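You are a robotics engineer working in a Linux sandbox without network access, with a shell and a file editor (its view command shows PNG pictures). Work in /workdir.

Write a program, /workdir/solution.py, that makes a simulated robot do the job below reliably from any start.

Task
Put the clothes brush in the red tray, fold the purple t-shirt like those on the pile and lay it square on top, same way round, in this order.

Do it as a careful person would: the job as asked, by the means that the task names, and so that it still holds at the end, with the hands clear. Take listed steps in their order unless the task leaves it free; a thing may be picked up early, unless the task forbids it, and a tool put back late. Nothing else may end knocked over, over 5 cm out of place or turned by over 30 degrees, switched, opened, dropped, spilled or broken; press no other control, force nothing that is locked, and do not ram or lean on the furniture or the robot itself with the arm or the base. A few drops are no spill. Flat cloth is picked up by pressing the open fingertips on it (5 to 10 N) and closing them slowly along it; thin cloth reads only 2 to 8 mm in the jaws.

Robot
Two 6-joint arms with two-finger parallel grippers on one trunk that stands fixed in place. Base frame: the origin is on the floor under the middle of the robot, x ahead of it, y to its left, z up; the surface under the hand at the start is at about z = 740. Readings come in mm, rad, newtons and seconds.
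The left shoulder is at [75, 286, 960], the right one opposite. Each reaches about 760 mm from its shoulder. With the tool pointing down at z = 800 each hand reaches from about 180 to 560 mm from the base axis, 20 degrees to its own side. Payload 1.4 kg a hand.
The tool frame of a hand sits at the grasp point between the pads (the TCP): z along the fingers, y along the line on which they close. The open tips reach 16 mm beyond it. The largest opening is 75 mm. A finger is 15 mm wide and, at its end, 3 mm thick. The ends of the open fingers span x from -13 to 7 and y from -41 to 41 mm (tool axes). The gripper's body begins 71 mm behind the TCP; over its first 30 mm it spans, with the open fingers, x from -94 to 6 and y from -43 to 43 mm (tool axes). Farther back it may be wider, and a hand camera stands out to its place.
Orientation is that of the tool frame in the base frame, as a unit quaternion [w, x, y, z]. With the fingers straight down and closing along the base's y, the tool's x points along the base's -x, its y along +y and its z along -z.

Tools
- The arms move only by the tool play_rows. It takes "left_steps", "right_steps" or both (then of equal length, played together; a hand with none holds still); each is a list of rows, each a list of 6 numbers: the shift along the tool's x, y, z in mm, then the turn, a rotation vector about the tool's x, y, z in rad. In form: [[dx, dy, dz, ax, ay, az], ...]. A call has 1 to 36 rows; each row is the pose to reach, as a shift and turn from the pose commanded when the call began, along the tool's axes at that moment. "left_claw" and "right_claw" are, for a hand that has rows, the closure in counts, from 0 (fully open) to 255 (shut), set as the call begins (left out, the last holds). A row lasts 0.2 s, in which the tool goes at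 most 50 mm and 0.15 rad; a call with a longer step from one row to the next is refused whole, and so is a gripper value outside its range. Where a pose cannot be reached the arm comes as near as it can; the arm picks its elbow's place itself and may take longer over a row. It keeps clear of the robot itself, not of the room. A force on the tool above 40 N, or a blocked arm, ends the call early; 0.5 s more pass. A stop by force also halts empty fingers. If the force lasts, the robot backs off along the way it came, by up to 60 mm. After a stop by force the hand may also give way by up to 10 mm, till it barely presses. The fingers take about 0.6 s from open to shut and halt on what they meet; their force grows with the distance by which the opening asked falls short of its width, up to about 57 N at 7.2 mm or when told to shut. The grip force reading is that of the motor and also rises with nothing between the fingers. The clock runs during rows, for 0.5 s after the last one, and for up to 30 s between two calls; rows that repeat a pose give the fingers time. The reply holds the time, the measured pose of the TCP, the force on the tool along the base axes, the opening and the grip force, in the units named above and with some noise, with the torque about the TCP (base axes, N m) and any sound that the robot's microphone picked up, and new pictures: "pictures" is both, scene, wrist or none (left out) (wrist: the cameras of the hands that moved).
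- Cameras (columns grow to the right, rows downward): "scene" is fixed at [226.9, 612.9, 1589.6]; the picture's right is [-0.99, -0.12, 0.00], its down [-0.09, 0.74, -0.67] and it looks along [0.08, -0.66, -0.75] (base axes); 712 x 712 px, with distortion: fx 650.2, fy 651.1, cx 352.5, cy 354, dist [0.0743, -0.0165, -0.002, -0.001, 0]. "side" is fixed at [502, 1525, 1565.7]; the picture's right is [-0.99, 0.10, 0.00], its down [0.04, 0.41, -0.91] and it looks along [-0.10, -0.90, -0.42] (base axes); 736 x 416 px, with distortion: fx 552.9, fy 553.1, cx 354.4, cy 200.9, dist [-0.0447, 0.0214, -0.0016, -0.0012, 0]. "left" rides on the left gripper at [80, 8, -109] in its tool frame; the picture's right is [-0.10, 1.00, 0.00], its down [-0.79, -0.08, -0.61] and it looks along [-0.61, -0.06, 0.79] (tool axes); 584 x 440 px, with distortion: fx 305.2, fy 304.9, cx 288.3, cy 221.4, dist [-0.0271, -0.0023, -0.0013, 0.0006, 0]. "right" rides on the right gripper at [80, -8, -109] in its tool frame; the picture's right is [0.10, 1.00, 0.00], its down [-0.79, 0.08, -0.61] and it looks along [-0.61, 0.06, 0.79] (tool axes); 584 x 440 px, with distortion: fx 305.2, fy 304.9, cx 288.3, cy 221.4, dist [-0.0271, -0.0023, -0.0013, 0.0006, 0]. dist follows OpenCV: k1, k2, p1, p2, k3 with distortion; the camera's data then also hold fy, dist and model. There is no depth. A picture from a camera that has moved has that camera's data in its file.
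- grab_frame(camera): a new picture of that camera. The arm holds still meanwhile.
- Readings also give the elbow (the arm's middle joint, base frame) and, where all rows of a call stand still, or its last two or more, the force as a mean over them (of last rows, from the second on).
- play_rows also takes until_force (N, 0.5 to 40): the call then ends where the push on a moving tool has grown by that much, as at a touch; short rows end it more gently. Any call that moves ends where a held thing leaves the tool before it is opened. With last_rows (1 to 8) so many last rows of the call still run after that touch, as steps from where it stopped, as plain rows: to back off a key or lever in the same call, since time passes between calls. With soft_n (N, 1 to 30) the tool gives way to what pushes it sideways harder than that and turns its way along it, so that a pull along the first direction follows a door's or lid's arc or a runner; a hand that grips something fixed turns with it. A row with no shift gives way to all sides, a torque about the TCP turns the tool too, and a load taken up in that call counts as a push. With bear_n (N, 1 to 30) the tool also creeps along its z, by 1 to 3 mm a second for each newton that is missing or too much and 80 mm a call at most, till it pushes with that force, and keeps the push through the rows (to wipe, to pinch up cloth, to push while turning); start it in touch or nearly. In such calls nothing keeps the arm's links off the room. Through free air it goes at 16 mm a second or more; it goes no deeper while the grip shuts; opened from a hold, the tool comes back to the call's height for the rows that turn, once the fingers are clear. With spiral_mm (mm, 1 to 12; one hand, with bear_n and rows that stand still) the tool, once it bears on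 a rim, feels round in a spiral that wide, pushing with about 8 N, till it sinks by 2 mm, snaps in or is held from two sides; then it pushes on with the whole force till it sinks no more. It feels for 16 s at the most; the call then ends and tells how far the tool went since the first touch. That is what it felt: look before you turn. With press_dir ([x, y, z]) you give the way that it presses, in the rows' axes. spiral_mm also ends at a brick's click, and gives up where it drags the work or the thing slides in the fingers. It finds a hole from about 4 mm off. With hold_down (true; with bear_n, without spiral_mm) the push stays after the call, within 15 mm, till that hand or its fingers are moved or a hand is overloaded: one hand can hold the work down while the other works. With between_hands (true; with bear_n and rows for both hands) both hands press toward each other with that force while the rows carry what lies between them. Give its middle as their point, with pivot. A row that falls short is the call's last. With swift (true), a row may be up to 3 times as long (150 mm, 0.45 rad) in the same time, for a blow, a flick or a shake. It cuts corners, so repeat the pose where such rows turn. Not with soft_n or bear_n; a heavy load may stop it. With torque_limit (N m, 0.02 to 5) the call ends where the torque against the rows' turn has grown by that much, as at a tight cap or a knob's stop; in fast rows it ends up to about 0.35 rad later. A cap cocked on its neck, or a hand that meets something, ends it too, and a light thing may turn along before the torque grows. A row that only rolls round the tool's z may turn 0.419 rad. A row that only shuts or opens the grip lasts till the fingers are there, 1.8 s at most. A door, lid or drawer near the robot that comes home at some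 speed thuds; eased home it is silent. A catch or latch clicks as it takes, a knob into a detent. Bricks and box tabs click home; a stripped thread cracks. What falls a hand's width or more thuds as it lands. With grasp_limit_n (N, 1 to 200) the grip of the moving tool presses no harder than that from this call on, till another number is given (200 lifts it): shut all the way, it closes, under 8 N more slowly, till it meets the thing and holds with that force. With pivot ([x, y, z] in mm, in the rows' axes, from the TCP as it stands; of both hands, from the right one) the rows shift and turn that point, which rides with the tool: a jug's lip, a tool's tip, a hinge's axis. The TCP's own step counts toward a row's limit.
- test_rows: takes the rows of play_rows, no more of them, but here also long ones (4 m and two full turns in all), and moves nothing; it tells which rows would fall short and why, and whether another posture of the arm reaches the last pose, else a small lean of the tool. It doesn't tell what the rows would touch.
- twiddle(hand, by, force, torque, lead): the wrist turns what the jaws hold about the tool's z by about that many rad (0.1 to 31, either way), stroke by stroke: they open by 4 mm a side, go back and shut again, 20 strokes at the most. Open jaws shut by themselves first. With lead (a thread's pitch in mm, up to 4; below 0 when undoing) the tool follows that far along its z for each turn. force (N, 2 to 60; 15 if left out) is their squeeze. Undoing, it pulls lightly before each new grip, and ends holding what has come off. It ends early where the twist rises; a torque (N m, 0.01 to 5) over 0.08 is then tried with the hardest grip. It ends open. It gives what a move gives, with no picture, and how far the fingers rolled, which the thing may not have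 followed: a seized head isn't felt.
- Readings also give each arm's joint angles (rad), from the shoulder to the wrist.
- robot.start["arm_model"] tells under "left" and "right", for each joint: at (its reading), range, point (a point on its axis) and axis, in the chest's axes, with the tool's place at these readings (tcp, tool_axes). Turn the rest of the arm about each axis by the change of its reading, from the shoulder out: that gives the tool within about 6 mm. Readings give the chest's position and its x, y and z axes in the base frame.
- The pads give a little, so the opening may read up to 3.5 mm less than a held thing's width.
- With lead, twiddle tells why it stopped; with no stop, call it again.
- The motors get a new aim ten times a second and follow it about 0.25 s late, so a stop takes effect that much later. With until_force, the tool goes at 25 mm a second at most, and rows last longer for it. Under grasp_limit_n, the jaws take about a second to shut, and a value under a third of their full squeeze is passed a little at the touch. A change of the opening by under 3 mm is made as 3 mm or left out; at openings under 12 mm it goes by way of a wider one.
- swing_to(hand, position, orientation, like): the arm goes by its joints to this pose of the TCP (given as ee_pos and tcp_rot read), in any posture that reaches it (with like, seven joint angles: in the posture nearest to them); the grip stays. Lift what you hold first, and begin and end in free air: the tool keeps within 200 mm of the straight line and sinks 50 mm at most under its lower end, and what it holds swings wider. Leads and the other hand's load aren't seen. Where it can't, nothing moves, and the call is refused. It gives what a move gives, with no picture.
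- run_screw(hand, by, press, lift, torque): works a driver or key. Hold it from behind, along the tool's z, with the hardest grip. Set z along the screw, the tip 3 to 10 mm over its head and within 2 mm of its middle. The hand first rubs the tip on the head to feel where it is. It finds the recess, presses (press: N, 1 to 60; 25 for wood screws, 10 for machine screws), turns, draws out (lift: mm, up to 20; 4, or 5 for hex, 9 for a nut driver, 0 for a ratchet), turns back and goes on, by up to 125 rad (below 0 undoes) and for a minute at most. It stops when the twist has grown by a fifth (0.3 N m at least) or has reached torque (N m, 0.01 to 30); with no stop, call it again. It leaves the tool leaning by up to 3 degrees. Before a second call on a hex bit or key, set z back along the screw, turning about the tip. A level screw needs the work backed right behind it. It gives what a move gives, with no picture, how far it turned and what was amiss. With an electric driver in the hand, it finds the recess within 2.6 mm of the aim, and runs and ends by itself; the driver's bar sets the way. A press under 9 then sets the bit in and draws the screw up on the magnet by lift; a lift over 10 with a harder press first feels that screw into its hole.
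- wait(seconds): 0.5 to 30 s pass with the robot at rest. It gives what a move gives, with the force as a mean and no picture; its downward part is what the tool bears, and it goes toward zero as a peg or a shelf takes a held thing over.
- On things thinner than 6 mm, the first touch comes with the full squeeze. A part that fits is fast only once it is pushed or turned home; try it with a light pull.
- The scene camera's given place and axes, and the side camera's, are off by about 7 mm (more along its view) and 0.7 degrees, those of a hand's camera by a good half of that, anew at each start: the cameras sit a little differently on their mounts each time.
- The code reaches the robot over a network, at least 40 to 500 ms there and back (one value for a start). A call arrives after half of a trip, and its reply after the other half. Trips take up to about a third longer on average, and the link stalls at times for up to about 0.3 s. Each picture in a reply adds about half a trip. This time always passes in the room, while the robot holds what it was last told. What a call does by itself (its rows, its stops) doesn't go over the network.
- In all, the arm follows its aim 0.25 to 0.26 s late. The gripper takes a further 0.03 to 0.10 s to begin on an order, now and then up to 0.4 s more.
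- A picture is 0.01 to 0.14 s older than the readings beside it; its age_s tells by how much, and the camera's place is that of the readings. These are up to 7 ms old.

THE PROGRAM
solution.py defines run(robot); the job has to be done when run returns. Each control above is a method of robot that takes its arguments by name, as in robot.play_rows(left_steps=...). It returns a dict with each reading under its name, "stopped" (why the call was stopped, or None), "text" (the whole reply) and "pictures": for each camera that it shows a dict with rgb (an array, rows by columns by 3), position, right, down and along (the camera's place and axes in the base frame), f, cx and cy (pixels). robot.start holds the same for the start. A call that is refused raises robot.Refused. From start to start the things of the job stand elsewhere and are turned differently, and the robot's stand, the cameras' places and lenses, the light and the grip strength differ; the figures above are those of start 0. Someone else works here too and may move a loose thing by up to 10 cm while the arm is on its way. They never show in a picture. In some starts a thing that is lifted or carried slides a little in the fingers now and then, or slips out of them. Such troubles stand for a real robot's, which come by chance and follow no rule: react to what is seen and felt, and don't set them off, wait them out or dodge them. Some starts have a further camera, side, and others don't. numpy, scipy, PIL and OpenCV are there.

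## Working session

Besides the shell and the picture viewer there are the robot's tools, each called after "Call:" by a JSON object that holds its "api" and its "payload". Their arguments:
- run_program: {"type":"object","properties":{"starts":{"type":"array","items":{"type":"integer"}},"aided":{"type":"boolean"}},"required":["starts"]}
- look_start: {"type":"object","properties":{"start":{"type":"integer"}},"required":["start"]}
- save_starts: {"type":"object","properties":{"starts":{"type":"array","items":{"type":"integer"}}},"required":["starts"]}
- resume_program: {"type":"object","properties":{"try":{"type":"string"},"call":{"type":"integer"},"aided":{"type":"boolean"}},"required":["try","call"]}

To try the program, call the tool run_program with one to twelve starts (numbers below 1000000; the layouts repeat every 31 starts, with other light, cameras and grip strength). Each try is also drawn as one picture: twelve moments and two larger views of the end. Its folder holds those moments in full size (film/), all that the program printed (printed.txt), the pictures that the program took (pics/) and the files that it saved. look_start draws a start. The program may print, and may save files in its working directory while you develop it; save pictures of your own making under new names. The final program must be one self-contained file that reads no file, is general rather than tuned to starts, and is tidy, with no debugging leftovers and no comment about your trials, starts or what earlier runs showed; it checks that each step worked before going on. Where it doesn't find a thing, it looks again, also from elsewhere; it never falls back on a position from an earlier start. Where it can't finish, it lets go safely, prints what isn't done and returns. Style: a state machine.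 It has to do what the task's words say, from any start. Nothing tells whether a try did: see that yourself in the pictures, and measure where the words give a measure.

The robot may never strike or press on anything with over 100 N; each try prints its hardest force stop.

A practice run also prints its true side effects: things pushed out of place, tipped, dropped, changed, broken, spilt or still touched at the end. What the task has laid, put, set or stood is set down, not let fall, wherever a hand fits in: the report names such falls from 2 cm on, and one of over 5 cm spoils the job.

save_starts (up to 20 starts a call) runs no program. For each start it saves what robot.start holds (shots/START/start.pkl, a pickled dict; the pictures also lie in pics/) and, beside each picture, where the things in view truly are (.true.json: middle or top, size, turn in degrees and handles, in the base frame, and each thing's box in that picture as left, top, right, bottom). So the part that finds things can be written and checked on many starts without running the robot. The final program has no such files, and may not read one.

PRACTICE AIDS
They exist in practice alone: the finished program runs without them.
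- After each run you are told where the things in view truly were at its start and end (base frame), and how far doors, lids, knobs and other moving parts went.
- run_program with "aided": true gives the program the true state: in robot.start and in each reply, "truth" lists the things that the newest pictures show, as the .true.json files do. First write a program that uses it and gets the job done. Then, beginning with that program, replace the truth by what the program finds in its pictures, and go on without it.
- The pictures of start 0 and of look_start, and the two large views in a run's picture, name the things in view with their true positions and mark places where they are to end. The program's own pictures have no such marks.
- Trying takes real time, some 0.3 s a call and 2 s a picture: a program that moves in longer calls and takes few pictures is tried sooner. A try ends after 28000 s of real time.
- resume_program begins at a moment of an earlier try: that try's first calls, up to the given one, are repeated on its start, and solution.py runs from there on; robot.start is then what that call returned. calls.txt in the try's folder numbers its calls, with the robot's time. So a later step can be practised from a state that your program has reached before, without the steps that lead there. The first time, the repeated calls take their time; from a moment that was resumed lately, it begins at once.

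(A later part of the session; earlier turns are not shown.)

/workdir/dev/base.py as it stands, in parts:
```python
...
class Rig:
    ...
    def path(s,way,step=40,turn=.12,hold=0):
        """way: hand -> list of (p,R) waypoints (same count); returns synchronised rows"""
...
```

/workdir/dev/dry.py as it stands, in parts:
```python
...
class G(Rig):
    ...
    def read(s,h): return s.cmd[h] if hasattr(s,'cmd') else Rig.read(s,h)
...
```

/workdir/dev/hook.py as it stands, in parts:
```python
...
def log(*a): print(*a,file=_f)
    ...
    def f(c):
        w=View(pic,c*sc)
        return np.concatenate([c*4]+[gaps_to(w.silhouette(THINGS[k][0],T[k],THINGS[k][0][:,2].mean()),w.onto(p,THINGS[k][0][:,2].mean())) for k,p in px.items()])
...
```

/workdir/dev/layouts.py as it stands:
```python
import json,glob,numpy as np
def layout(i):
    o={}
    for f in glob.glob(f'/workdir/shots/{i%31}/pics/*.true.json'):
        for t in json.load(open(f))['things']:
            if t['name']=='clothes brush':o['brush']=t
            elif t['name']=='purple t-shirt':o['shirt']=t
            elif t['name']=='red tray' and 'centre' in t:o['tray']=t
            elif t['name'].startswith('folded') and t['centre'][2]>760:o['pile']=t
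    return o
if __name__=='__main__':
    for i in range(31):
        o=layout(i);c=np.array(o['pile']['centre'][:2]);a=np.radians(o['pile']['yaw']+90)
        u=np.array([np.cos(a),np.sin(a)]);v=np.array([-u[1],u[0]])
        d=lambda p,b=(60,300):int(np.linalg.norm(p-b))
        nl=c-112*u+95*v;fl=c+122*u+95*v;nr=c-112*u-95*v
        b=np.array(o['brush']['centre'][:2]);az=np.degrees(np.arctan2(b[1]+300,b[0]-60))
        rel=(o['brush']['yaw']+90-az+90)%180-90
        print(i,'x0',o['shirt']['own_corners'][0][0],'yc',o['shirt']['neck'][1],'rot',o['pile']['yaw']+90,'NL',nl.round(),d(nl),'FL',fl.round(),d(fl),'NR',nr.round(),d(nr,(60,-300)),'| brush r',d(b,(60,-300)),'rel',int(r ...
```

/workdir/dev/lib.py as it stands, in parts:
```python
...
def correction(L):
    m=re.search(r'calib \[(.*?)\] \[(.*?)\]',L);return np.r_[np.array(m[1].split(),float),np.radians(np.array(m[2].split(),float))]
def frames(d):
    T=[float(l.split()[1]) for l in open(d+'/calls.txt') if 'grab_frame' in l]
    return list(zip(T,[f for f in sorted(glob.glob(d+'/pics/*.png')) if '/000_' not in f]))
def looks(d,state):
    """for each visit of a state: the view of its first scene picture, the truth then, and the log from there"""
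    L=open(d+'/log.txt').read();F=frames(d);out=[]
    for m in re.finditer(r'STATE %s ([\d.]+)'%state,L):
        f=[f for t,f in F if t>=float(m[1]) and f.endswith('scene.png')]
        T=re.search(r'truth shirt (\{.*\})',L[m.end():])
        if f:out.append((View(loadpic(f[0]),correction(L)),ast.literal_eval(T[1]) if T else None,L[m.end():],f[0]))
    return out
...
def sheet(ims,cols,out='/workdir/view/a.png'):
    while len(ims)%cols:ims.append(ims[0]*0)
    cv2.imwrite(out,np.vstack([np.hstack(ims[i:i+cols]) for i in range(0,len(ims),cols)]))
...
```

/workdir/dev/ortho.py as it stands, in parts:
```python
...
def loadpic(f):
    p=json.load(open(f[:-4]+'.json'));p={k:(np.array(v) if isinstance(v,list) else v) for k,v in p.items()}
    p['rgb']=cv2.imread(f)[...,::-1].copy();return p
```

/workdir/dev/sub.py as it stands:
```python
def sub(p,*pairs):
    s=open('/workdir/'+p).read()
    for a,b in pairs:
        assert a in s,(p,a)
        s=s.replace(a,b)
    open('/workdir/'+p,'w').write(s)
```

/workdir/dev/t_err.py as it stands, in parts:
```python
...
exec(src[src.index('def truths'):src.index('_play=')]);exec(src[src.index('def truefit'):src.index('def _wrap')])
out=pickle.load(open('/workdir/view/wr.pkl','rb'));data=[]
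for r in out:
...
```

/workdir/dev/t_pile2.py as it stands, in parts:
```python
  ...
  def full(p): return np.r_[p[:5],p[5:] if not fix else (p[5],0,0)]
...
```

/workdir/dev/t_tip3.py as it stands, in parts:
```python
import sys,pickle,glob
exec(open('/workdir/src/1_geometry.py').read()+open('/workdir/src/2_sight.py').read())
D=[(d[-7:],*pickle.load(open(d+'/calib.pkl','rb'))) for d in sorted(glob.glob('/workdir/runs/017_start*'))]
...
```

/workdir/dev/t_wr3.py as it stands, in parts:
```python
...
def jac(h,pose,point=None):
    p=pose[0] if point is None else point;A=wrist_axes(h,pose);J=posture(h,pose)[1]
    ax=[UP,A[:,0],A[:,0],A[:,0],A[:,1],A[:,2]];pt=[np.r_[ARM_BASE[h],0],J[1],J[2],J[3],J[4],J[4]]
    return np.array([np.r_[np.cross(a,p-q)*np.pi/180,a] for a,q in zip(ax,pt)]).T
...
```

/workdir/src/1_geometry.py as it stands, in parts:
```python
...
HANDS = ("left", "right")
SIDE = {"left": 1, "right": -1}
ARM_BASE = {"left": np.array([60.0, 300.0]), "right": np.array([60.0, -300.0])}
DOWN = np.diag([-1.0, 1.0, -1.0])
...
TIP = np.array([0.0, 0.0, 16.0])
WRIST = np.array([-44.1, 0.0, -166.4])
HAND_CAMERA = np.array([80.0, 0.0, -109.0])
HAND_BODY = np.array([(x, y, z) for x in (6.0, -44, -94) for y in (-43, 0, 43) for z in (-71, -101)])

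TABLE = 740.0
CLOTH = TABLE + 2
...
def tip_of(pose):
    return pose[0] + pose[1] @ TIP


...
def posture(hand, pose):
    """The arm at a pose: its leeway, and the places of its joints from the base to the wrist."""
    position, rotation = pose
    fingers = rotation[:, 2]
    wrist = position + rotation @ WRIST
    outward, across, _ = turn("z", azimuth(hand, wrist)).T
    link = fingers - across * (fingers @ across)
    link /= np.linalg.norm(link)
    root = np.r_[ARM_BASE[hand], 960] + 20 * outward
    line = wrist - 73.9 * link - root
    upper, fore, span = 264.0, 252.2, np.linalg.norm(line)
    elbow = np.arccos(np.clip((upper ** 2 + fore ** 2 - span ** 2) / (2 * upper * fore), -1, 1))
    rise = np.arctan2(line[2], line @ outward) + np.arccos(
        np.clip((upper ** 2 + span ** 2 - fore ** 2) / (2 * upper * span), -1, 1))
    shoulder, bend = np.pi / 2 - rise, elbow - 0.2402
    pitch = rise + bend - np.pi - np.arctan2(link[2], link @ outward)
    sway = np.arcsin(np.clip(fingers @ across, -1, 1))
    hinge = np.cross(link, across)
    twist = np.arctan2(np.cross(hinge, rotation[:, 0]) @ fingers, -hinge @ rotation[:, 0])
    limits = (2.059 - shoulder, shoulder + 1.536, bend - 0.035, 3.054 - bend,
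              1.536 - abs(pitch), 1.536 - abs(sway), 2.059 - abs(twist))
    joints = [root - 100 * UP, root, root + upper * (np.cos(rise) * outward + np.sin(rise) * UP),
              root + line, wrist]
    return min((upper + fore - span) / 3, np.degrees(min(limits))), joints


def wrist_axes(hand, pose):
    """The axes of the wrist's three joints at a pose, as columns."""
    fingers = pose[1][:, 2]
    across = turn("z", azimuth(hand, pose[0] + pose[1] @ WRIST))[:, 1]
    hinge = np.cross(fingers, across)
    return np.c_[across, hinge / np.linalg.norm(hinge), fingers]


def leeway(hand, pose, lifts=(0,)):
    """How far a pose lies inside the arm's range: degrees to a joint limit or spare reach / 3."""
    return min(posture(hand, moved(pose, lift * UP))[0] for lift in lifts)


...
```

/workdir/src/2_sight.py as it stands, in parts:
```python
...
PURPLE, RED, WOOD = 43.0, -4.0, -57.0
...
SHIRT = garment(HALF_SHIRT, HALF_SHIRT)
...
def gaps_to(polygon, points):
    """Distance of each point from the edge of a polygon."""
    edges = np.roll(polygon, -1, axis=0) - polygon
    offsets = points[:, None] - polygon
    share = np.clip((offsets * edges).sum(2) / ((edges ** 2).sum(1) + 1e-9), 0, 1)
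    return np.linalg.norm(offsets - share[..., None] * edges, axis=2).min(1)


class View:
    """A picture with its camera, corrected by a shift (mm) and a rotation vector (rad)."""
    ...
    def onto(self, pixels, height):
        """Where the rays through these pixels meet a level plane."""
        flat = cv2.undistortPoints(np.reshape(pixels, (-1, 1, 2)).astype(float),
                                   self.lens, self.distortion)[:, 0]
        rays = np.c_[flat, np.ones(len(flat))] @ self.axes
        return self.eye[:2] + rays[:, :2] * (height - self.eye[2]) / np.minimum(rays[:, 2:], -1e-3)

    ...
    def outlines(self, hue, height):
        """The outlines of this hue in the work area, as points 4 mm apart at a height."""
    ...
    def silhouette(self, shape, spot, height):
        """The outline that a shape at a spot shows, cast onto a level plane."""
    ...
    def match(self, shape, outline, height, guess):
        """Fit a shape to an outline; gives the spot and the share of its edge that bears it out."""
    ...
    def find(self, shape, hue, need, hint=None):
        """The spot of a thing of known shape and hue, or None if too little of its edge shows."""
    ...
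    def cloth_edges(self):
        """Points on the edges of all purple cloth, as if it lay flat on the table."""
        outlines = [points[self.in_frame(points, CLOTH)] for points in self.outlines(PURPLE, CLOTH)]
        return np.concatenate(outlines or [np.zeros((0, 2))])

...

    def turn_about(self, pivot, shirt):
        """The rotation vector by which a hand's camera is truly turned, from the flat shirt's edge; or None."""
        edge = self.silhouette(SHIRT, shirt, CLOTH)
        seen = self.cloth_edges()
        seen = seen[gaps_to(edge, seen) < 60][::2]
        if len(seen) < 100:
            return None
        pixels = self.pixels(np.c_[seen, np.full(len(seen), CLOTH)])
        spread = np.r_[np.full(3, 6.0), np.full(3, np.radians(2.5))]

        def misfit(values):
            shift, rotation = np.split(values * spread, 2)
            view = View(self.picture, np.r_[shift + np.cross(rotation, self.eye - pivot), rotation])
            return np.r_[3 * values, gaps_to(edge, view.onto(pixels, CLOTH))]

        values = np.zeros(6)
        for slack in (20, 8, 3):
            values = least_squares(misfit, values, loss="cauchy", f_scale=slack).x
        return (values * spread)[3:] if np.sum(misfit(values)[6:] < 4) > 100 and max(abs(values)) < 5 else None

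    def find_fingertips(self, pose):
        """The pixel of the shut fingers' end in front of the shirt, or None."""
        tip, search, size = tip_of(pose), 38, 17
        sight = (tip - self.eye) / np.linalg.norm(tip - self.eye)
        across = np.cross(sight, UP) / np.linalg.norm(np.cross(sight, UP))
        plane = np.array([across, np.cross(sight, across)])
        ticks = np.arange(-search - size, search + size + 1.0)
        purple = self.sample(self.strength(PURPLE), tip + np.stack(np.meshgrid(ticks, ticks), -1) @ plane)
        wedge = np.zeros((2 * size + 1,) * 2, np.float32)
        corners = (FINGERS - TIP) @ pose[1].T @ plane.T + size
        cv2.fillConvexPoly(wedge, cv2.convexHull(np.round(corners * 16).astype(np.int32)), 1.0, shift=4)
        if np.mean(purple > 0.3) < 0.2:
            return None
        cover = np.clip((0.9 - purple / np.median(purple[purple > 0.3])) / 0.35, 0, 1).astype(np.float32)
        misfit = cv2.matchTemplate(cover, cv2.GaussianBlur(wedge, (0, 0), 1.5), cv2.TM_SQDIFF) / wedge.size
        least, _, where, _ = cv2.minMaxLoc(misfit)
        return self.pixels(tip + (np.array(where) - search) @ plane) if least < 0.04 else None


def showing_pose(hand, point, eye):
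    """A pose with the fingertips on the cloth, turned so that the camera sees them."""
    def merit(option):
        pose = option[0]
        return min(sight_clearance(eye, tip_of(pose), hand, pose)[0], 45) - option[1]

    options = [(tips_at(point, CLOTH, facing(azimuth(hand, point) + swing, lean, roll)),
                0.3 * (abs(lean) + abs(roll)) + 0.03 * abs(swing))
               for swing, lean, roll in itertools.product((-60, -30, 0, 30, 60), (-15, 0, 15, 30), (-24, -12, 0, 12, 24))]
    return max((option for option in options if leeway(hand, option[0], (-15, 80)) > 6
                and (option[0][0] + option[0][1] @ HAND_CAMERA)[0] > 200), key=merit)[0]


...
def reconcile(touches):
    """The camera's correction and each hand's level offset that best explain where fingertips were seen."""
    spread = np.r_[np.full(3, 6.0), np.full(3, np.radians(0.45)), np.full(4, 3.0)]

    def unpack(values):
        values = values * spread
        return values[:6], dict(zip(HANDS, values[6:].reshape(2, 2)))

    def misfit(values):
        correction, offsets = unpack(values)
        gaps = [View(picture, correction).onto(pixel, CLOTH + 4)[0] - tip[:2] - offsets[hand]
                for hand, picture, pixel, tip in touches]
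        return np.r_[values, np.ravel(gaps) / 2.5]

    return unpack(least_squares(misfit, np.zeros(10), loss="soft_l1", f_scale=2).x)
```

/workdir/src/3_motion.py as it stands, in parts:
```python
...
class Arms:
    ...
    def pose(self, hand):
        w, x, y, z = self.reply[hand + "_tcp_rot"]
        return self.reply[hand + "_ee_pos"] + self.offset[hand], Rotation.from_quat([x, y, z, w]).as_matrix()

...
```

```bash
cd /workdir; cat > dev/t_err4.py <<'E'
import sys,pickle,warnings;sys.path.insert(0,'/workdir/dev');warnings.simplefilter('ignore')
from lib import *
from t_wr3 import jac
np.set_printoptions(precision=2)
data=pickle.load(open('/workdir/view/err.pkl','rb'))
SD=dict(cam=(4,4,5),touch=(2,2,1.5),near=(1.2,)*3,far=(1,1,1),mid=(1,1,1))
def basis(h,P,p):
    s=SIDE[h];J=jac(h,P,p);m=np.array([1,s,1.]);k=np.pi/180
    cols=dict(yaw=J[:3,0]*s,sh=J[:3,1],el=J[:3,2],pitch=J[:3,3],sway=J[:3,4]*s,roll=J[:3,5]*s,X=np.eye(3)[0],Y=np.eye(3)[1]*s,Z=np.eye(3)[2],
      tx=P[1][:,0],ty=P[1][:,1]*s,tz=P[1][:,2],RX=np.cross([s*k,0,0],p-np.r_[ARM_BASE[h],740]),RY=np.cross([0,k,0],p-np.r_[ARM_BASE[h],740]))
    return cols
O=[]
for e in data:
    for h,v in e['hands'].items():
        w=np.degrees(v['w'])*[1,SIDE[h],SIDE[h]]
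        for k,P,p,y in [('cam',v['pose'],v['pose'][0],v['c'][:3])]+[(o[1],o[2],tip_of(o[2]),o[3]) for o in e['obs'] if o[0]==h]:
            O.append((h,k,w,basis(h,P,p),y,e['d']))
def fit(terms,fixed=(),show=False):
    X=[];Y=[];K=[]
    kinds=sorted({(h,k,a) for h,k,w,b,y,d in O for a in range(3) if np.isfinite(y[a])})
    for h,k,w,b,y,d in O:
        y=y-sum(b[n]*w[i] for n,i in fixed)
        for a in range(3):
            if np.isfinite(y[a]):X.append(np.r_[[b[n][a]*w[i] for n,i in terms],[x==(h,k,a) for x in kinds]]/SD[k][a]);Y.append(y[a]/SD[k][a]);K.append((h,k,a))
    X=np.array(X);Y=np.array(Y);B=np.linalg.lstsq(X,Y,rcond=None)[0];r=Y-X@B
    if show:
        print({f'{n}{i}':round(float(b),2) for (n,i),b in zip(terms,B)},'chi2 %.0f of %d'%(r@r,len(r)))
        print('   ',' '.join('%s%s%s %.1f±%.1f'%(h[0],k,'xyz'[a],B[len(terms)+j],r[[x==(h,k,a) for x in K]].std()*SD[k][a]) for j,(h,k,a) in enumerate(kinds)))
    return r@r
lever=[('pitch',0),('sway',1),('roll',2)];al=lambda *ns:[(n,i) for n in ns for i in range(3)]
fit([],show=True)
fit(al('X','Y','Z'),lever,True)
fit(lever+al('X','Y','Z'),(),True)
fit(lever+al('X','Y','Z','yaw'),(),True)
fit(lever+al('X','Y','Z','yaw','RX','RY'),(),True)
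fit(lever+al('X','Y','Z','yaw','sh','el','tx','ty','tz'),(),True)
E
python3 dev/t_err4.py
```

```text
{} chi2 6692 of 1069
    lcamx 1.2±3.8 lcamy 1.0±6.7 lcamz -1.5±4.9 lfarz -1.6±4.7 lmidz -0.5±2.6 lnearz -1.4±1.7 ltouchx 0.3±3.3 ltouchy 0.9±5.7 ltouchz -1.5±3.1 rcamx -1.9±5.8 rcamy -0.6±8.4 rcamz -1.0±5.7 rfarz -1.1±6.2 rmidz -1.1±2.1 rnearz -3.0±1.5 rtouchx 0.9±3.2 rtouchy -0.8±4.4 rtouchz -1.6±4.4
{'X0': 4.26, 'X1': -1.22, 'X2': 0.02, 'Y0': -0.2, 'Y1': -3.13, 'Y2': -0.68, 'Z0': -0.59, 'Z1': 0.41, 'Z2': -0.02} chi2 1071 of 1069
    lcamx 0.3±3.2 lcamy 1.6±3.0 lcamz -1.1±4.7 lfarz -1.4±0.9 lmidz 0.1±0.9 lnearz -0.8±1.1 ltouchx 0.2±1.4 ltouchy 0.7±2.0 ltouchz -1.3±2.0 rcamx -2.4±3.8 rcamy -3.2±3.0 rcamz -0.1±5.5 rfarz -2.2±0.9 rmidz -1.5±0.8 rnearz -1.8±1.4 rtouchx 0.8±2.0 rtouchy -2.0±2.5 rtouchz -0.4±1.6
{'pitch0': 0.95, 'sway1': 0.61, 'roll2': 1.01, 'X0': 4.12, 'X1': -0.66, 'X2': 0.02, 'Y0': -0.1, 'Y1': -2.22, 'Y2': -0.7, 'Z0': -0.63, 'Z1': 0.19, 'Z2': -0.01} chi2 964 of 1069
    lcamx 0.5±3.2 lcamy 1.5±2.9 lcamz -1.2±4.7 lfarz -1.3±0.8 lmidz -0.0±1.1 lnearz -1.0±1.1 ltouchx 0.2±1.3 ltouchy 0.8±1.9 ltouchz -1.2±1.7 rcamx -2.1±3.7 rcamy -2.9±3.1 rcamz -0.4±5.6 rfarz -1.9±0.9 rmidz -1.4±0.8 rnearz -2.2±1.3 rtouchx 0.7±2.0 rtouchy -2.1±2.5 rtouchz -0.6±1.3
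{'pitch0': 0.95, 'sway1': 0.64, 'roll2': 0.98, 'X0': 4.18, 'X1': -0.34, 'X2': 0.11, 'Y0': -0.02, 'Y1': -1.66, 'Y2': -0.56, 'Z0': -0.63, 'Z1': 0.2, 'Z2': -0.01, 'yaw0': -0.01, 'yaw1': -0.1, 'yaw2': -0.02} chi2 955 of 1069
    lcamx 0.6±3.2 lcamy 1.3±2.8 lcamz -1.2±4.7 lfarz -1.3±0.8 lmidz -0.0±1.1 lnearz -0.9±1.1 ltouchx 0.1±1.2 ltouchy 0.8±1.8 ltouchz -1.2±1.7 rcamx -1.8±3.6 rcamy -2.5±3.2 rcamz -0.4±5.6 rfarz -1.9±0.9 rmidz -1.4±0.8 rnearz -2.2±1.3 rtouchx 0.8±1.9 rtouchy -2.2±2.5 rtouchz -0.6±1.3
{'pitch0': 0.92, 'sway1': 0.62, 'roll2': 1.0, 'X0': 4.13, 'X1': -0.21, 'X2': 0.1, 'Y0': 0.12, 'Y1': -1.31, 'Y2': -0.6, 'Z0': -0.31, 'Z1': 1.75, 'Z2': -0.21, 'yaw0': -0.02, 'yaw1': -0.14, 'yaw2': -0.02, 'RX0': 0.04, 'RX1': 0.25, 'RX2': -0.02, 'RY0': 0.02, 'RY1': 0.07, 'RY2': -0.01} chi2 911 of 1069
    lcamx 0.6±3.2 lcamy 1.6±2.9 lcamz -1.2±4.6 lfarz -1.2±0.8 lmidz -0.1±1.1 lnearz -1.0±1.0 ltouchx 0.1±1.2 ltouchy 0.7±1.8 ltouchz -1.4±1.5 rcamx -1.8±3.6 rcamy -3.0±3.1 rcamz -0.2±5.6 rfarz -1.5±0.9 rmidz -1.3±0.7 rnearz -2.0±1.3 rtouchx 0.8±1.9 rtouchy -2.1±2.5 rtouchz -0.8±1.1
{'pitch0': 1.05, 'sway1': 0.8, 'roll2': 0.43, 'X0': 4.05, 'X1': -0.13, 'X2': 0.16, 'Y0': 0.2, 'Y1': -0.69, 'Y2': -0.87, 'Z0': -0.02, 'Z1': 0.5, 'Z2': -0.15, 'yaw0': -0.02, 'yaw1': -0.21, 'yaw2': -0.0, 'sh0': 0.1, 'sh1': 0.19, 'sh2': -0.05, 'el0': -0.12, 'el1': -0.21, 'el2': 0.07, 'tx0': -0.24, 'tx1': 0.4, 'tx2': -0.13, 'ty0': -0.05, 'ty1': -0.89, 'ty2': 0.57, 'tz0': 0.38, 'tz1': -0.57, 'tz2': -0.01} chi2 874 of 1069
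    lcamx 0.4±3.2 lcamy 1.7±2.9 lcamz -1.5±4.6 lfarz -1.2±0.7 lmidz 0.1±0.8 lnearz -1.1±1.1 ltouchx 0.1±1.3 ltouchy 0.7±1.8 ltouchz -1.3±1.6 rcamx -2.1±3.6 rcamy -3.3±3.0 rcamz -0.7±5.6 rfarz -1.7±0.9 rmidz -1.4±0.7 rnearz -2.3±1.3 rtouchx 0.7±1.7 rtouchy -2.2±2.5 rtouchz -0.9±1.2
```

```bash
cd /workdir; cp -r src dev/src_029; cat dev/sub.py; cat dev/fake.py; cat > /tmp/e1.py <<'E'
import sys;sys.path.insert(0,'/workdir/dev')
from sub import sub
sub('/workdir/src/1_geometry.py',
('''def leeway(hand, pose, lifts=(0,)):''','''def wrist_levers(hand, pose):
    """How the finger ends move with each of the wrist's three joints, as columns."""
    axes = wrist_axes(hand, pose)
    reach = pose[1] @ (TIP - WRIST)
    return np.cross(axes.T, [reach + WRIST_LINK * np.cross(axes[:, 0], axes[:, 1]), reach, reach]).T


def tip_error(hand, pose, wrist_error):
    """How far the finger ends lie from their reading, given how far the wrist's joints do.

    An arm reads true with its fingers down, straight ahead of its base.
    """
    ahead = np.r_[ARM_BASE[hand] + (400, 0), TABLE], DOWN
    return (wrist_levers(hand, pose) - wrist_levers(hand, ahead)) @ (wrist_error * (0.95, 0.75, 1))


def leeway(hand, pose, lifts=(0,)):'''),
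('WRIST = np.array([-44.1, 0.0, -166.4])\n','WRIST = np.array([-44.1, 0.0, -166.4])\nWRIST_LINK = 73.9\n'),
('wrist - 73.9 * link','wrist - WRIST_LINK * link'))
s=open('/workdir/src/2_sight.py').read()
a=s.index('    def turn_about');b=s.index('    def find_fingertips')
s=s[:a]+s[b:]
s=s.replace('''def showing_pose(''','''def hand_camera(picture, hand, reading, wrist_error, offset):
    """The view of a hand's camera, from where it truly is when the arm reads this pose."""
    rotation = wrist_axes(hand, reading) @ wrist_error
    swing = np.cross(rotation, picture["position"] - tip_of(reading))
    return View(picture, np.r_[tip_error(hand, reading, wrist_error) + offset + swing, rotation])


def measure_wrist(picture, hand, reading, shirt):
    """How far the wrist's joints lie from their readings (rad), by the flat shirt's edge; or None."""
    view = View(picture, np.zeros(6))
    edge = view.silhouette(SHIRT, shirt, CLOTH)
    seen = view.cloth_edges()
    seen = seen[gaps_to(edge, seen) < 70][::2]
    if len(seen) < 100:
        return None
    pixels = view.pixels(np.c_[seen, np.full(len(seen), CLOTH)])
    spread = np.r_[np.full(3, np.radians(2.5)), np.full(3, 6.0)]

    def misfit(values):
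        trial = hand_camera(picture, hand, reading, *np.split(values * spread, 2))
        return np.r_[3 * values, gaps_to(edge, trial.onto(pixels, CLOTH))]

    values = np.zeros(6)
    for slack in (20, 8, 3):
        values = least_squares(misfit, values, loss="cauchy", f_scale=slack).x
    return (values * spread)[:3] if np.sum(misfit(values)[6:] < 4) > 100 and max(abs(values)) < 5 else None


def showing_pose(''')
s=s.replace("np.full(4, 3.0)]","np.full(4, 1.5)]").replace("np.ravel(gaps) / 2.5]","np.ravel(gaps) / 1.5]")
open('/workdir/src/2_sight.py','w').write(s)
E
python3 /tmp/e1.py
cat > dev/t_err5.py <<'E'
"""the new calibration, offline, on recorded starts"""
import sys,pickle,warnings;sys.path.insert(0,'/workdir/dev');warnings.simplefilter('ignore')
from lib import *
from layouts import layout
np.set_printoptions(precision=2)
data=pickle.load(open('/workdir/view/err.pkl','rb'));R={};add=lambda k,v:R.setdefault(k,[]).append(v)
for e in data:
    d=e['d'];F=[f for t,f in frames(d)];pic=loadpic([f for f in F if f.endswith('scene.png')][0]);true=View(pic,e['cam'])
    wr=[r for r in pickle.load(open('/workdir/view/wr.pkl','rb')) if r['d']==d][0]
    pics={h:loadpic([f for f in F if f.endswith(h+'.png')][0]) for h in HANDS}
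    T=[(o[0],o[2],true.pixels(np.r_[tip_of(o[2])[:2]+o[3][:2],CLOTH+4])) for o in e['obs'] if o[1]=='touch' and np.isfinite(o[3][0])]
    c=np.zeros(6);w={h:np.zeros(3) for h in HANDS};spot=None
    for it in range(2):
        spot=View(pic,c).find(SHIRT,PURPLE,.5,spot)
        for h in HANDS:
            x=measure_wrist(pics[h],h,wr[h]['pose'],spot)
            if x is None:print(d,h,it,'none')
            else:w[h]=x
        c,off=reconcile([(h,pic,px,tip_of(P)+tip_error(h,P,w[h])) for h,P,px in T])
        if it==0:w0=dict(w)
    old=correction(open(d+'/log.txt').read())
    for n,p in dict(hem=(200,20,742),neck=(650,20,742),pile=(365,-222,770),brush=(650,-400,770)).items():
        px=true.pixels(np.array(p,float))
        add('new '+n,View(pic,c).onto(px,p[2])[0]-p[:2]);add('old '+n,View(pic,old).onto(px,p[2])[0]-p[:2])
    for h in HANDS:
        add('dw '+h,np.degrees(w[h]-w0[h]));add('off '+h,off[h])
        t=np.mean([o[3][2]-tip_error(h,o[2],w[h])[2] for o in e['obs'] if o[0]==h and o[1]=='touch'])
        for o in e['obs']:
            if o[0]==h and o[1]!='touch':z=o[3][2]-tip_error(h,o[2],w[h])[2];add(o[1]+' '+h,np.array([z,z-.5*t,z-t,t]))
for k,v in sorted(R.items()):print(k,np.mean(v,0),np.std(v,0),np.abs(v).max(0))
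E
time python3 dev/t_err5.py
```

```text
def sub(p,*pairs):
    s=open('/workdir/'+p).read()
    for a,b in pairs:
        assert a in s,(p,a)
        s=s.replace(a,b)
    open('/workdir/'+p,'w').write(s)
"""fake.py [layouts]: run solution.py against a kinematic stand-in; reports low leeway, guard hits and crashes"""
import sys,os,pickle,traceback,numpy as np
from scipy.spatial.transform import Rotation as Rot
sys.path.insert(0,'/workdir/dev')
from layouts import layout
class Refused(Exception):pass
class Fake:
    Refused=Refused
    def __init__(s,i,M):
        s.M=M;s.start=pickle.load(open(f'/workdir/shots/{i%31}/start.pkl','rb'));s.t=0;s.notes=[]
        s.p={h:(np.array(s.start[h+'_ee_pos']),Rot.from_quat(np.roll(s.start[h+'_tcp_rot'],-1)).as_matrix()) for h in('left','right')}
        s.w={h:75 for h in s.p};o=layout(i);n=o['shirt']['neck'];s.held=None;s.pin=0
        s.T=dict(shirt=np.array([n[0]-484,n[1],0.]),**{k:np.array([*o[k]['centre'][:2],o[k]['yaw']+90.]) for k in ('pile','tray','brush')})
    def reply(s):
        r=dict(s.start);r['t']=round(s.t,1);r['text']='';r['stopped']=None
        for h,(p,R) in s.p.items():
            q=p.copy();q[2]+=max(0,742-(p+16*R[:,2])[2])
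            r[h+'_ee_pos']=q;r[h+'_tcp_rot']=np.roll(Rot.from_matrix(R).as_quat(),1);r[h+'_gripper_width']=s.w[h]
        return r
    def grab_frame(s,camera): s.t+=.5;return {**s.reply(),'pictures':{camera:s.start['pictures'].get(camera,s.start['pictures']['scene'])}}
    def test_rows(s,**k): return {'text':'every row is in reach'}
    def wait(s,seconds): s.t+=seconds;return s.reply()
    def swing_to(s,hand,position,orientation,like=None):
        s.p[hand]=(np.array(position),Rot.from_quat(np.roll(orientation,-1)).as_matrix());s.t+=1;return s.reply()
    def play_rows(s,**k):
        import json;json.dumps(k)
        fr=sys._getframe(1);who=[]
        while fr:
            if fr.f_code.co_name not in('<genexpr>','g','_llook','run','_logged','play','move','travel','shift','<module>'):who.append(f'{fr.f_code.co_name}')
            fr=fr.f_back
        who.append('run')
        for h in s.p:
            if h+'_steps' not in k:continue
            rows=k[h+'_steps'];assert 1<=len(rows)<=36;p0,R0=s.p[h];prev=s.p[h];low=(99,);guard=(99,)
            for r in rows:
                q=(p0+R0@r[:3],R0@Rot.from_rotvec(r[3:]).as_matrix())
                assert np.linalg.norm(q[0]-prev[0])<=50 and Rot.from_matrix(prev[1].T@q[1]).magnitude()<=.15,'step'
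                prev=q;low=min(low,(round(s.M['leeway'](h,q),1),*q[0].round()))
                c=q[0]+q[1]@[80,0,-109];guard=min(guard,(round(np.linalg.norm(np.maximum(0,[c[0]-160,c[2]-840,abs(c[1])-420]))),*c.round()))
            if low[0]<2.5:s.notes.append(f'{who[0]} {h} leeway {[float(v) for v in low]}')
            if guard[0]<24:s.notes.append(f'{who[0]} {h} guard {[float(v) for v in guard]}')
            s.p[h]=prev;c=k.get(h+'_claw')
            if s.held and s.held[0]==h:
                d=prev[0]+prev[1]@s.held[1];y=prev[1][:,1];s.T['brush']=np.array([d[0],d[1],np.degrees(np.arctan2(y[1],y[0]))+90])
            if c is not None:
                assert 0<=c<=255;s.w[h]=75-c*75/255
                if s.held and s.held[0]==h and c<255:s.held=None
                if c==255 and len(rows)==1 and prev[0][2]<780:
                    s.w[h]=6
                    if np.hypot(*(prev[0][:2]-s.T['brush'][:2]))<50:s.w[h]=43;s.held=(h,prev[1].T@(np.r_[s.T['brush'][:2],prev[0][2]]-prev[0]))
            if 'turn_brush' in who and prev[0][2]<790 and abs(prev[0][2]-p0[2])<1:
                b=s.T['brush'];o=s.M['azimuth']('right',b);a=s.M['nearest_axis'](b[2],o+15);b[2]=a-38*np.sign(a-o);b[:2]+=(prev[0]-p0)[:2]*.4
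            if 'draw_shirt' in who:s.T['shirt'][0]=188
            if 'push_pile' not in who and not all(s.M['hand_clear']((q[0]+[0,0,max(0,745-(q[0]+16*q[1][:,2])[2])],q[1]),s.T['pile']) for q in [(p0+R0@r[:3],R0@Rot.from_rotvec(r[3:]).as_matrix()) for r in rows]):s.notes.append(f'{who[0]} {h} not clear {(prev[0]+prev[1]@[80,0,-109]).round()} pile {s.T["pile"].round()}')
            for r in rows:
                q=(p0+R0@r[:3],R0@Rot.from_rotvec(r[3:]).as_matrix());c=q[0]+q[1]@[80,0,-109];c[2]+=max(0,745-(q[0]+16*q[1][:,2])[2])
                if c[2]<768+28 and np.all(abs(s.M['local'](s.T['tray'],c))<(95+20,55+20)):s.notes.append(f'{who[0]} {h} camera at tray')
        s.t+=.2*len(rows)+.8;return s.reply()
for i in map(int,sys.argv[1:] or range(31)):
    d=f'/tmp/fake/x_start{i}';os.makedirs(d,exist_ok=True);os.chdir(d)
    M={'__name__':'sol'};exec(compile(open('/workdir/solution.py').read(),'solution.py','exec'),M);r=Fake(i,M)
    init=M['Job'].__init__
    def init2(self,robot,init=init):init(self,robot);r.job=self
    M['Job'].__init__=init2
    def find(self,shape,hue,need,hint=None,M=M,r=r):
        self.share=1
        for k in ('brush','tray','shirt'):
            if shape is M[k.upper()]:return r.T[k].copy()
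        if shape is M['PILE'] and hint is None:return r.T['pile'].copy()
        if shape is M['PILE'] or shape is M['STACK']:r.T['pile']=hint.copy()
        return hint.copy()
    V=M['View'];V.find=find;M['truefit']=lambda*a:np.zeros(6)
    V.find_fingertips=lambda self,pose:self.pixels(M['tip_of'](pose));V.shows_shift=lambda*a:False;V.overhang=lambda*a:0
    V.measure_strip=lambda self,strip:(strip,194.);V.turn_about=lambda*a:np.radians([2.,-2,3])
    if 'fake_setup' in M:M['fake_setup'](r)
    print(i,end=' ')
    try:M['run'](r)
    except Exception:traceback.print_exc()
    for n in dict.fromkeys(r.notes):print('     ',n)Traceback (most recent call last):
  File "/tmp/e1.py", line 3, in <module>
    sub('/workdir/src/1_geometry.py',
    ~~~^^^^^^^^^^^^^^^^^^^^^^^^^^^^^^
    ('''def leeway(hand, pose, lifts=(0,)):''','''def wrist_levers(hand, pose):
    ^^^^^^^^^^^^^^^^^^^^^^^^^^^^^^^^^^^^^^^^^^^^^^^^^^^^^^^^^^^^^^^^^^^^^^^^^^^
    ...<16 lines>...
    ('WRIST = np.array([-44.1, 0.0, -166.4])\n','WRIST = np.array([-44.1, 0.0, -166.4])\nWRIST_LINK = 73.9\n'),
    ^^^^^^^^^^^^^^^^^^^^^^^^^^^^^^^^^^^^^^^^^^^^^^^^^^^^^^^^^^^^^^^^^^^^^^^^^^^^^^^^^^^^^^^^^^^^^^^^^^^^^^^^^^^
    ('wrist - 73.9 * link','wrist - WRIST_LINK * link'))
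    ^^^^^^^^^^^^^^^^^^^^^^^^^^^^^^^^^^^^^^^^^^^^^^^^^^^^
  File "/workdir/dev/sub.py", line 2, in sub
    s=open('/workdir/'+p).read()
      ~~~~^^^^^^^^^^^^^^^
FileNotFoundError: [Errno 2] No such file or directory: '/workdir//workdir/src/1_geometry.py'
Traceback (most recent call last):
  File "/workdir/dev/t_err5.py", line 16, in <module>
    x=measure_wrist(pics[h],h,wr[h]['pose'],spot)
      ^^^^^^^^^^^^^
NameError: name 'measure_wrist' is not defined

real	0m0.907s
user	0m0.903s
sys	0m0.096s
```

```bash
cd /workdir; sed -i "s|sub('/workdir/src/1_geometry.py'|sub('src/1_geometry.py'|" /tmp/e1.py; python3 /tmp/e1.py; time python3 dev/t_err5.py
```

```text
Traceback (most recent call last):
  File "/workdir/dev/t_err5.py", line 16, in <module>
    x=measure_wrist(pics[h],h,wr[h]['pose'],spot)
  File "<string>", line 410, in measure_wrist
  File "<string>", line 282, in silhouette
TypeError: 'NoneType' object is not subscriptable

real	0m5.082s
user	0m5.084s
sys	0m0.164s
```

```bash
cd /workdir; grep -E "^find|STATE|TROUBLE|calib|centred" runs/025_start2045/log.txt | head -30 | cut -c1-250; cat > /tmp/t.py <<'E'
import sys;sys.path.insert(0,'/workdir/dev')
from lib import *
from layouts import layout
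import pickle
R=[]
for f in sorted(glob.glob('/workdir/runs/02[0-9]*/pics/002_scene.png')):
    v=View(loadpic(f),np.zeros(6));n=int(f.split('start')[1].split('/')[0]);s=layout(n)['shirt']['neck']
    sp=v.find(SHIRT,PURPLE,.1);o=max(v.outlines(PURPLE,CLOTH),key=len)
    R.append((round(v.match(SHIRT,o,CLOTH,sp)[1],2),n,sp-[s[0]-484,s[1],0]))
R.sort(key=lambda r:r[0]);print(len(R));[print(*r) for r in R[:8]];print(np.std([r[2] for r in R],0),np.abs([r[2] for r in R]).max(0))
E
python3 /tmp/t.py
```

```text
STATE calibrate 0.0 cpu 0.4
find ['shirt'] None 0.49
find ['shirt'] None 0.55
find ['shirt'] [ 164.9 -122.3    5.3] 0.8
[5] move<travel<calibrate<g rows=28 t=18.5 real=10 stop=None
[6] move<shift<calibrate<g rows=2 t=19.6 real=1 stop=None
[8] move<touch<g<calibrate rows=4 t=24.4 real=12 stop=None
[9] move<touch<g<calibrate rows=4 t=25.9 real=12 stop=None
[11] move<touch<g<calibrate rows=4 t=29.3 real=14 stop=None
[12] move<touch<g<calibrate rows=4 t=30.8 real=15 stop=None
[13] move<travel<calibrate<g rows=24 t=36.2 real=7 stop=None
[14] move<shift<calibrate<g rows=2 t=37.3 real=1 stop=None
[16] move<touch<g<calibrate rows=4 t=40.8 real=15 stop=None
[17] move<touch<g<calibrate rows=4 t=42.3 real=13 stop=None
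[19] move<touch<g<calibrate rows=4 t=45.8 real=13 stop=None
[20] move<touch<g<calibrate rows=4 t=47.2 real=18 stop=None
find ['shirt'] [181.2 -95.4   0.4] 0.94
calib [-4.9  2.  -2.9] [ 0.7  0.6 -0.1] {'left': array([ 2.5,  2.2, -2.6]), 'right': array([-1.2, -2.9,  1.9])} {'left': array([2.9, 1.3, 3.7]), 'right': array([-1.2, -0.2,  2.8])}
STATE find_brush 47.2 cpu 1.8
find ['brush'] [ 663.6 -465.7   36.8] 1.0
find ['tray'] [310.1 245.3   0.2] 1.0
find ['pile'] [ 411.1 -531.4   15.9] 0.96
find ['shirt'] [181.2 -94.5   0.3] 0.94
STATE pass_brush 51.6 cpu 2.2
TROUBLE pass_brush the brush has been moved
STATE let_go 56.2 cpu 2.5
STATE find_brush 62.7 cpu 2.5
find ['brush'] [ 744.6 -472.2   37.8] 1.0
find ['tray'] [310.1 245.3   0.2] 1.0
find ['pile'] [ 411.1 -531.5   15.9] 0.96
83
0.49 2045 [ 17.3 -36.1   0.4]
0.65 2022 [-25.4 -34.7   0.2]
0.69 2042 [-8.8  8.3 -0.1]
0.69 2085 [-16.2  25.5   0.8]
0.75 2050 [ -4.8 -20.3   0.3]
0.79 2059 [-11.4  12.1   0.2]
0.8 2023 [-6.5 26.8 -0.3]
0.8 2039 [ 2.2 20.6  0. ]
[11.3 14.3  0.4] [32.7 39.4  0.9]
```

```bash
cd /workdir; python3 - <<'E'
import sys;sys.path.insert(0,'/workdir/dev')
from sub import sub
sub('src/2_sight.py',("spread = np.r_[np.full(3, np.radians(2.5)), np.full(3, 6.0)]","spread = np.r_[np.full(3, np.radians(2.5)), 18, 18, 6]"),("seen[gaps_to(edge, seen) < 70]","seen[gaps_to(edge, seen) < 90]"),("for slack in (20, 8, 3):\n        values","for slack in (30, 10, 3):\n        values"))
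sub('dev/t_err5.py',("PURPLE,.5,spot","PURPLE,.35,spot"),("for it in range(2)","for it in range(int(sys.argv[1]))"),("if it==0:w0=dict(w)","if it==0:w0=dict(w)\n    if d.endswith('2045'):continue"))
E
python3 dev/t_err5.py 1 > /tmp/a1 & python3 dev/t_err5.py 2 > /tmp/a2; wait; cat /tmp/a1 /tmp/a2
```

```text
/workdir/runs/025_start2045 right 0 none
/workdir/runs/029_start2084 left 0 none
dw left [0. 0. 0.] [0. 0. 0.] [0. 0. 0.]
dw right [0. 0. 0.] [0. 0. 0.] [0. 0. 0.]
far left [-0.96 -0.38  0.2  -1.16] [1.96 2.23 2.97 2.33] [10.59  9.69 13.51 12.36]
far right [-1.72 -1.58 -1.45 -0.27] [0.86 0.97 1.52 1.52] [3.34 4.92 7.73 5.63]
mid left [ 0.41  0.99  1.58 -1.16] [1.29 2.17 3.24 2.33] [ 6.03 12.21 18.39 12.36]
mid right [-1.15 -1.02 -0.88 -0.27] [0.94 0.93 1.42 1.52] [3.72 3.47 6.29 5.63]
near left [-0.54  0.05  0.63 -1.16] [1.41 2.06 3.03 2.33] [ 4.94 11.12 17.3  12.36]
near right [-1.8  -1.67 -1.53 -0.27] [1.49 1.15 1.27 1.52] [4.13 4.36 4.59 5.63]
new brush [0.46 2.33] [2.16 3.2 ] [4.73 9.4 ]
new hem [0.67 0.5 ] [2.1  2.59] [5.83 7.21]
new neck [-0.05  1.  ] [1.4  1.85] [3.61 5.5 ]
new pile [0.9  1.28] [2.05 2.36] [6.1  6.44]
off left [-0.2   0.63] [0.95 0.77] [4.04 2.62]
off right [ 0.15 -0.63] [0.88 0.66] [3.16 2.21]
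old brush [-0.16  1.3 ] [2.83 4.6 ] [ 6.6  12.26]
old hem [-0.24 -0.43] [2.41 4.84] [ 6.22 12.3 ]
old neck [-0.88  0.51] [2.27 3.1 ] [5.45 6.21]
old pile [0.14 0.18] [2.2  4.65] [ 4.48 12.42]
/workdir/runs/025_start2045 right 0 none
/workdir/runs/025_start2045 right 1 none
/workdir/runs/029_start2084 left 0 none
/workdir/runs/029_start2084 left 1 none
dw left [-0.01 -0.17  0.09] [0.17 1.15 0.45] [1.09 7.69 1.59]
dw right [-0.01 -0.    0.04] [0.06 0.04 0.4 ] [0.16 0.15 1.06]
far left [-0.98 -0.49  0.01 -1.  ] [1.92 1.9  2.2  1.63] [10.59  9.69  8.79  4.31]
far right [-1.73 -1.57 -1.42 -0.32] [0.86 0.99 1.53 1.52] [3.44 5.02 7.81 5.57]
mid left [ 0.25  0.75  1.25 -1.  ] [1.04 1.38 2.01 1.63] [2.81 3.79 5.21 4.31]
mid right [-1.16 -1.   -0.84 -0.32] [0.95 0.94 1.42 1.52] [3.76 3.5  6.28 5.57]
near left [-0.71 -0.21  0.28 -1.  ] [1.19 1.19 1.66 1.63] [3.28 3.4  4.3  4.31]
near right [-1.8  -1.64 -1.48 -0.32] [1.48 1.17 1.3  1.52] [4.11 4.35 4.75 5.57]
new brush [0.39 2.32] [2.09 3.2 ] [4.02 9.38]
new hem [0.6  0.54] [1.92 2.58] [4.29 7.19]
new neck [-0.09  1.02] [1.28 1.87] [3.7  5.47]
new pile [0.83 1.29] [1.89 2.37] [5.52 6.37]
off left [-0.15  0.62] [0.75 0.79] [1.98 2.64]
off right [ 0.11 -0.63] [0.75 0.68] [1.93 2.35]
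old brush [-0.16  1.3 ] [2.83 4.6 ] [ 6.6  12.26]
old hem [-0.24 -0.43] [2.41 4.84] [ 6.22 12.3 ]
old neck [-0.88  0.51] [2.27 3.1 ] [5.45 6.21]
old pile [0.14 0.18] [2.2  4.65] [ 4.48 12.42]
```

```bash
cd /workdir; cat > dev/t_wr5.py <<'E'
import sys,pickle,warnings,time;sys.path.insert(0,'/workdir/dev');warnings.simplefilter('ignore')
from lib import *
np.set_printoptions(precision=1)
WR=pickle.load(open('/workdir/view/wr.pkl','rb'));D=[];t0=time.time()
for r in WR:
    d=r['d'];F=[f for t,f in frames(d)];pic=loadpic([f for f in F if f.endswith('scene.png')][0])
    spot=View(pic,np.zeros(6)).find(SHIRT,PURPLE,.35)
    for h in HANDS:
        if h not in r or r[h]['k']<=90 or d.endswith('2045'):continue
        p=loadpic([f for f in F if f.endswith(h+'.png')][0]);x=measure_wrist(p,h,r[h]['pose'],spot)
        if x is None or np.abs(np.degrees(x-r[h]['w'])).max()>1.3:print(d,h,x if x is None else np.degrees(x),np.degrees(r[h]['w']),r[h]['k'])
        else:D.append(np.degrees(x-r[h]['w']))
np.set_printoptions(precision=2);print(len(D),np.mean(D,0),np.std(D,0),time.time()-t0)
E
python3 dev/t_wr5.py; python3 - <<'E'
import sys;sys.path.insert(0,'/workdir/dev')
from lib import *
sheet([cv2.imread(f) for f in ('/workdir/runs/029_start2084/pics/005_left.png','/workdir/runs/029_start2084/pics/021_right.png')],2)
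E
```

```text
Traceback (most recent call last):
  File "/workdir/dev/t_wr5.py", line 6, in <module>
    d=r['d'];F=[f for t,f in frames(d)];pic=loadpic([f for f in F if f.endswith('scene.png')][0])
                                                    ~~~~~~~~~~~~~~~~~~~~~~~~~~~~~~~~~~~~~~~~~^^^
IndexError: list index out of range
[ WARN:0@0.419] global loadsave.cpp:275 findDecoder imread_('/workdir/runs/029_start2084/pics/005_left.png'): can't open/read file: check file path/integrity
Traceback (most recent call last):
  File "<stdin>", line 3, in <module>
  File "/workdir/dev/lib.py", line 27, in sheet
    cv2.imwrite(out,np.vstack([np.hstack(ims[i:i+cols]) for i in range(0,len(ims),cols)]))
                               ~~~~~~~~~^^^^^^^^^^^^^^^
ValueError: all the input arrays must have same number of dimensions, but the array at index 0 has 1 dimension(s) and the array at index 1 has 3 dimension(s)
```

View /workdir/view/a.png

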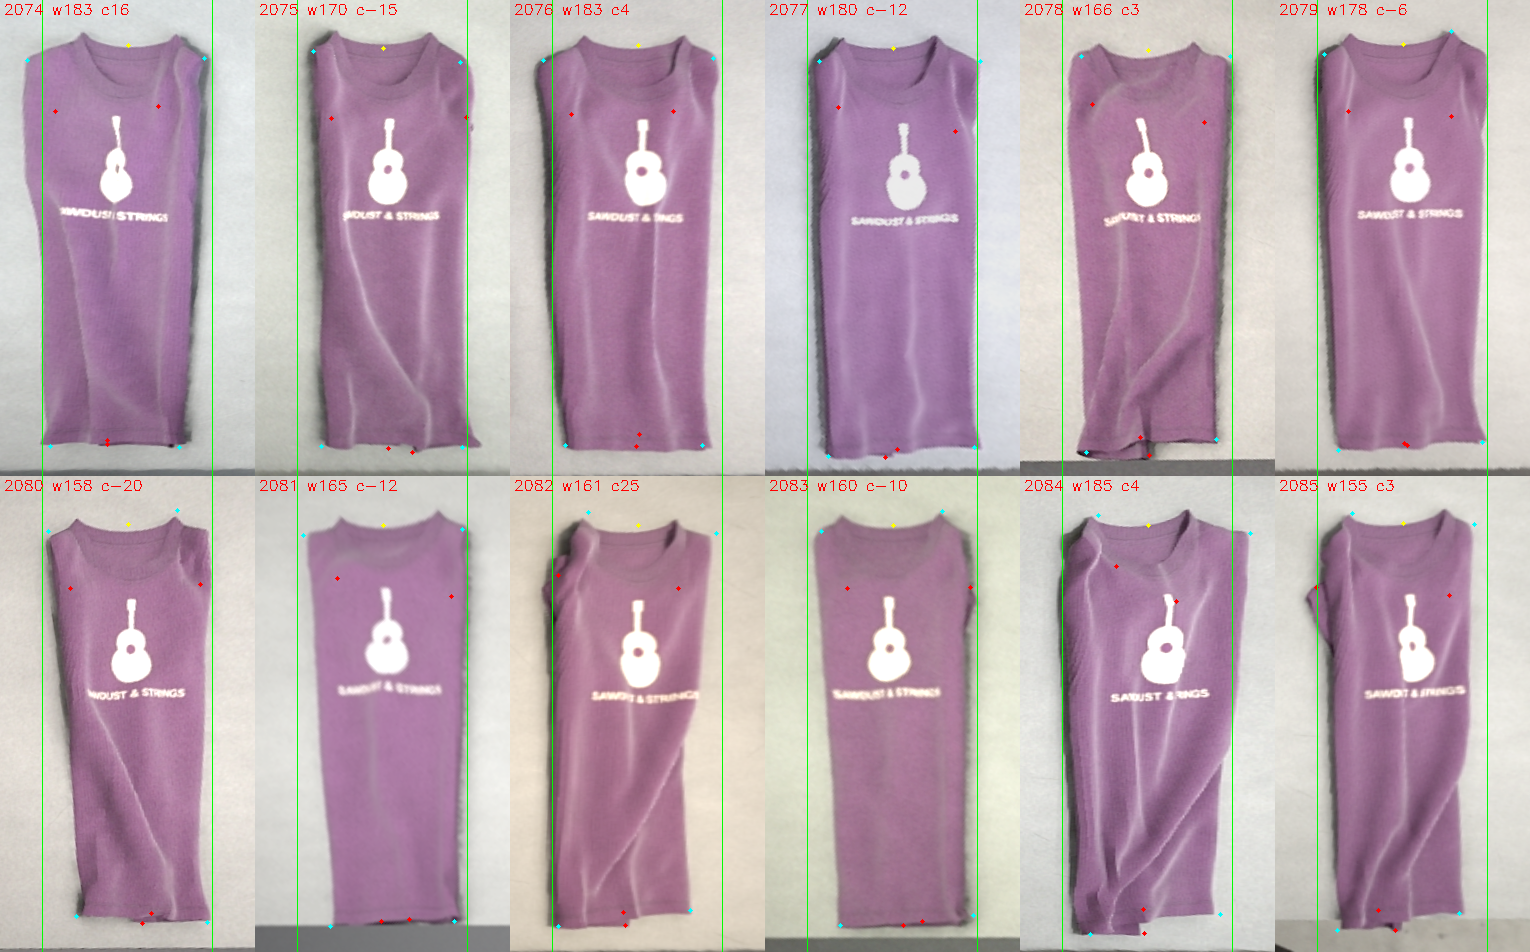

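```bash
cd /workdir; sed -i "s|for r in WR:|for r in [r for r in WR if '/023' not in r['d'] and '/024' not in r['d']]:|" dev/t_wr5.py; python3 dev/t_wr5.py; python3 - <<'E'
import sys;sys.path.insert(0,'/workdir/dev')
from lib import *
sheet([cv2.imread(f) for t,f in frames('/workdir/runs/029_start2084') if 'left' in f or 'right' in f][:2],2)
E
```

```text
/workdir/runs/027_start2056 left [-2.8  7.2 -3.3] [-3.8 -0.4 -1.7] 163
/workdir/runs/029_start2084 left None [-5.   2.4  1.7] 156
90 [-0.02  0.   -0.08] [0.07 0.1  0.4 ] 21.85606598854065
```

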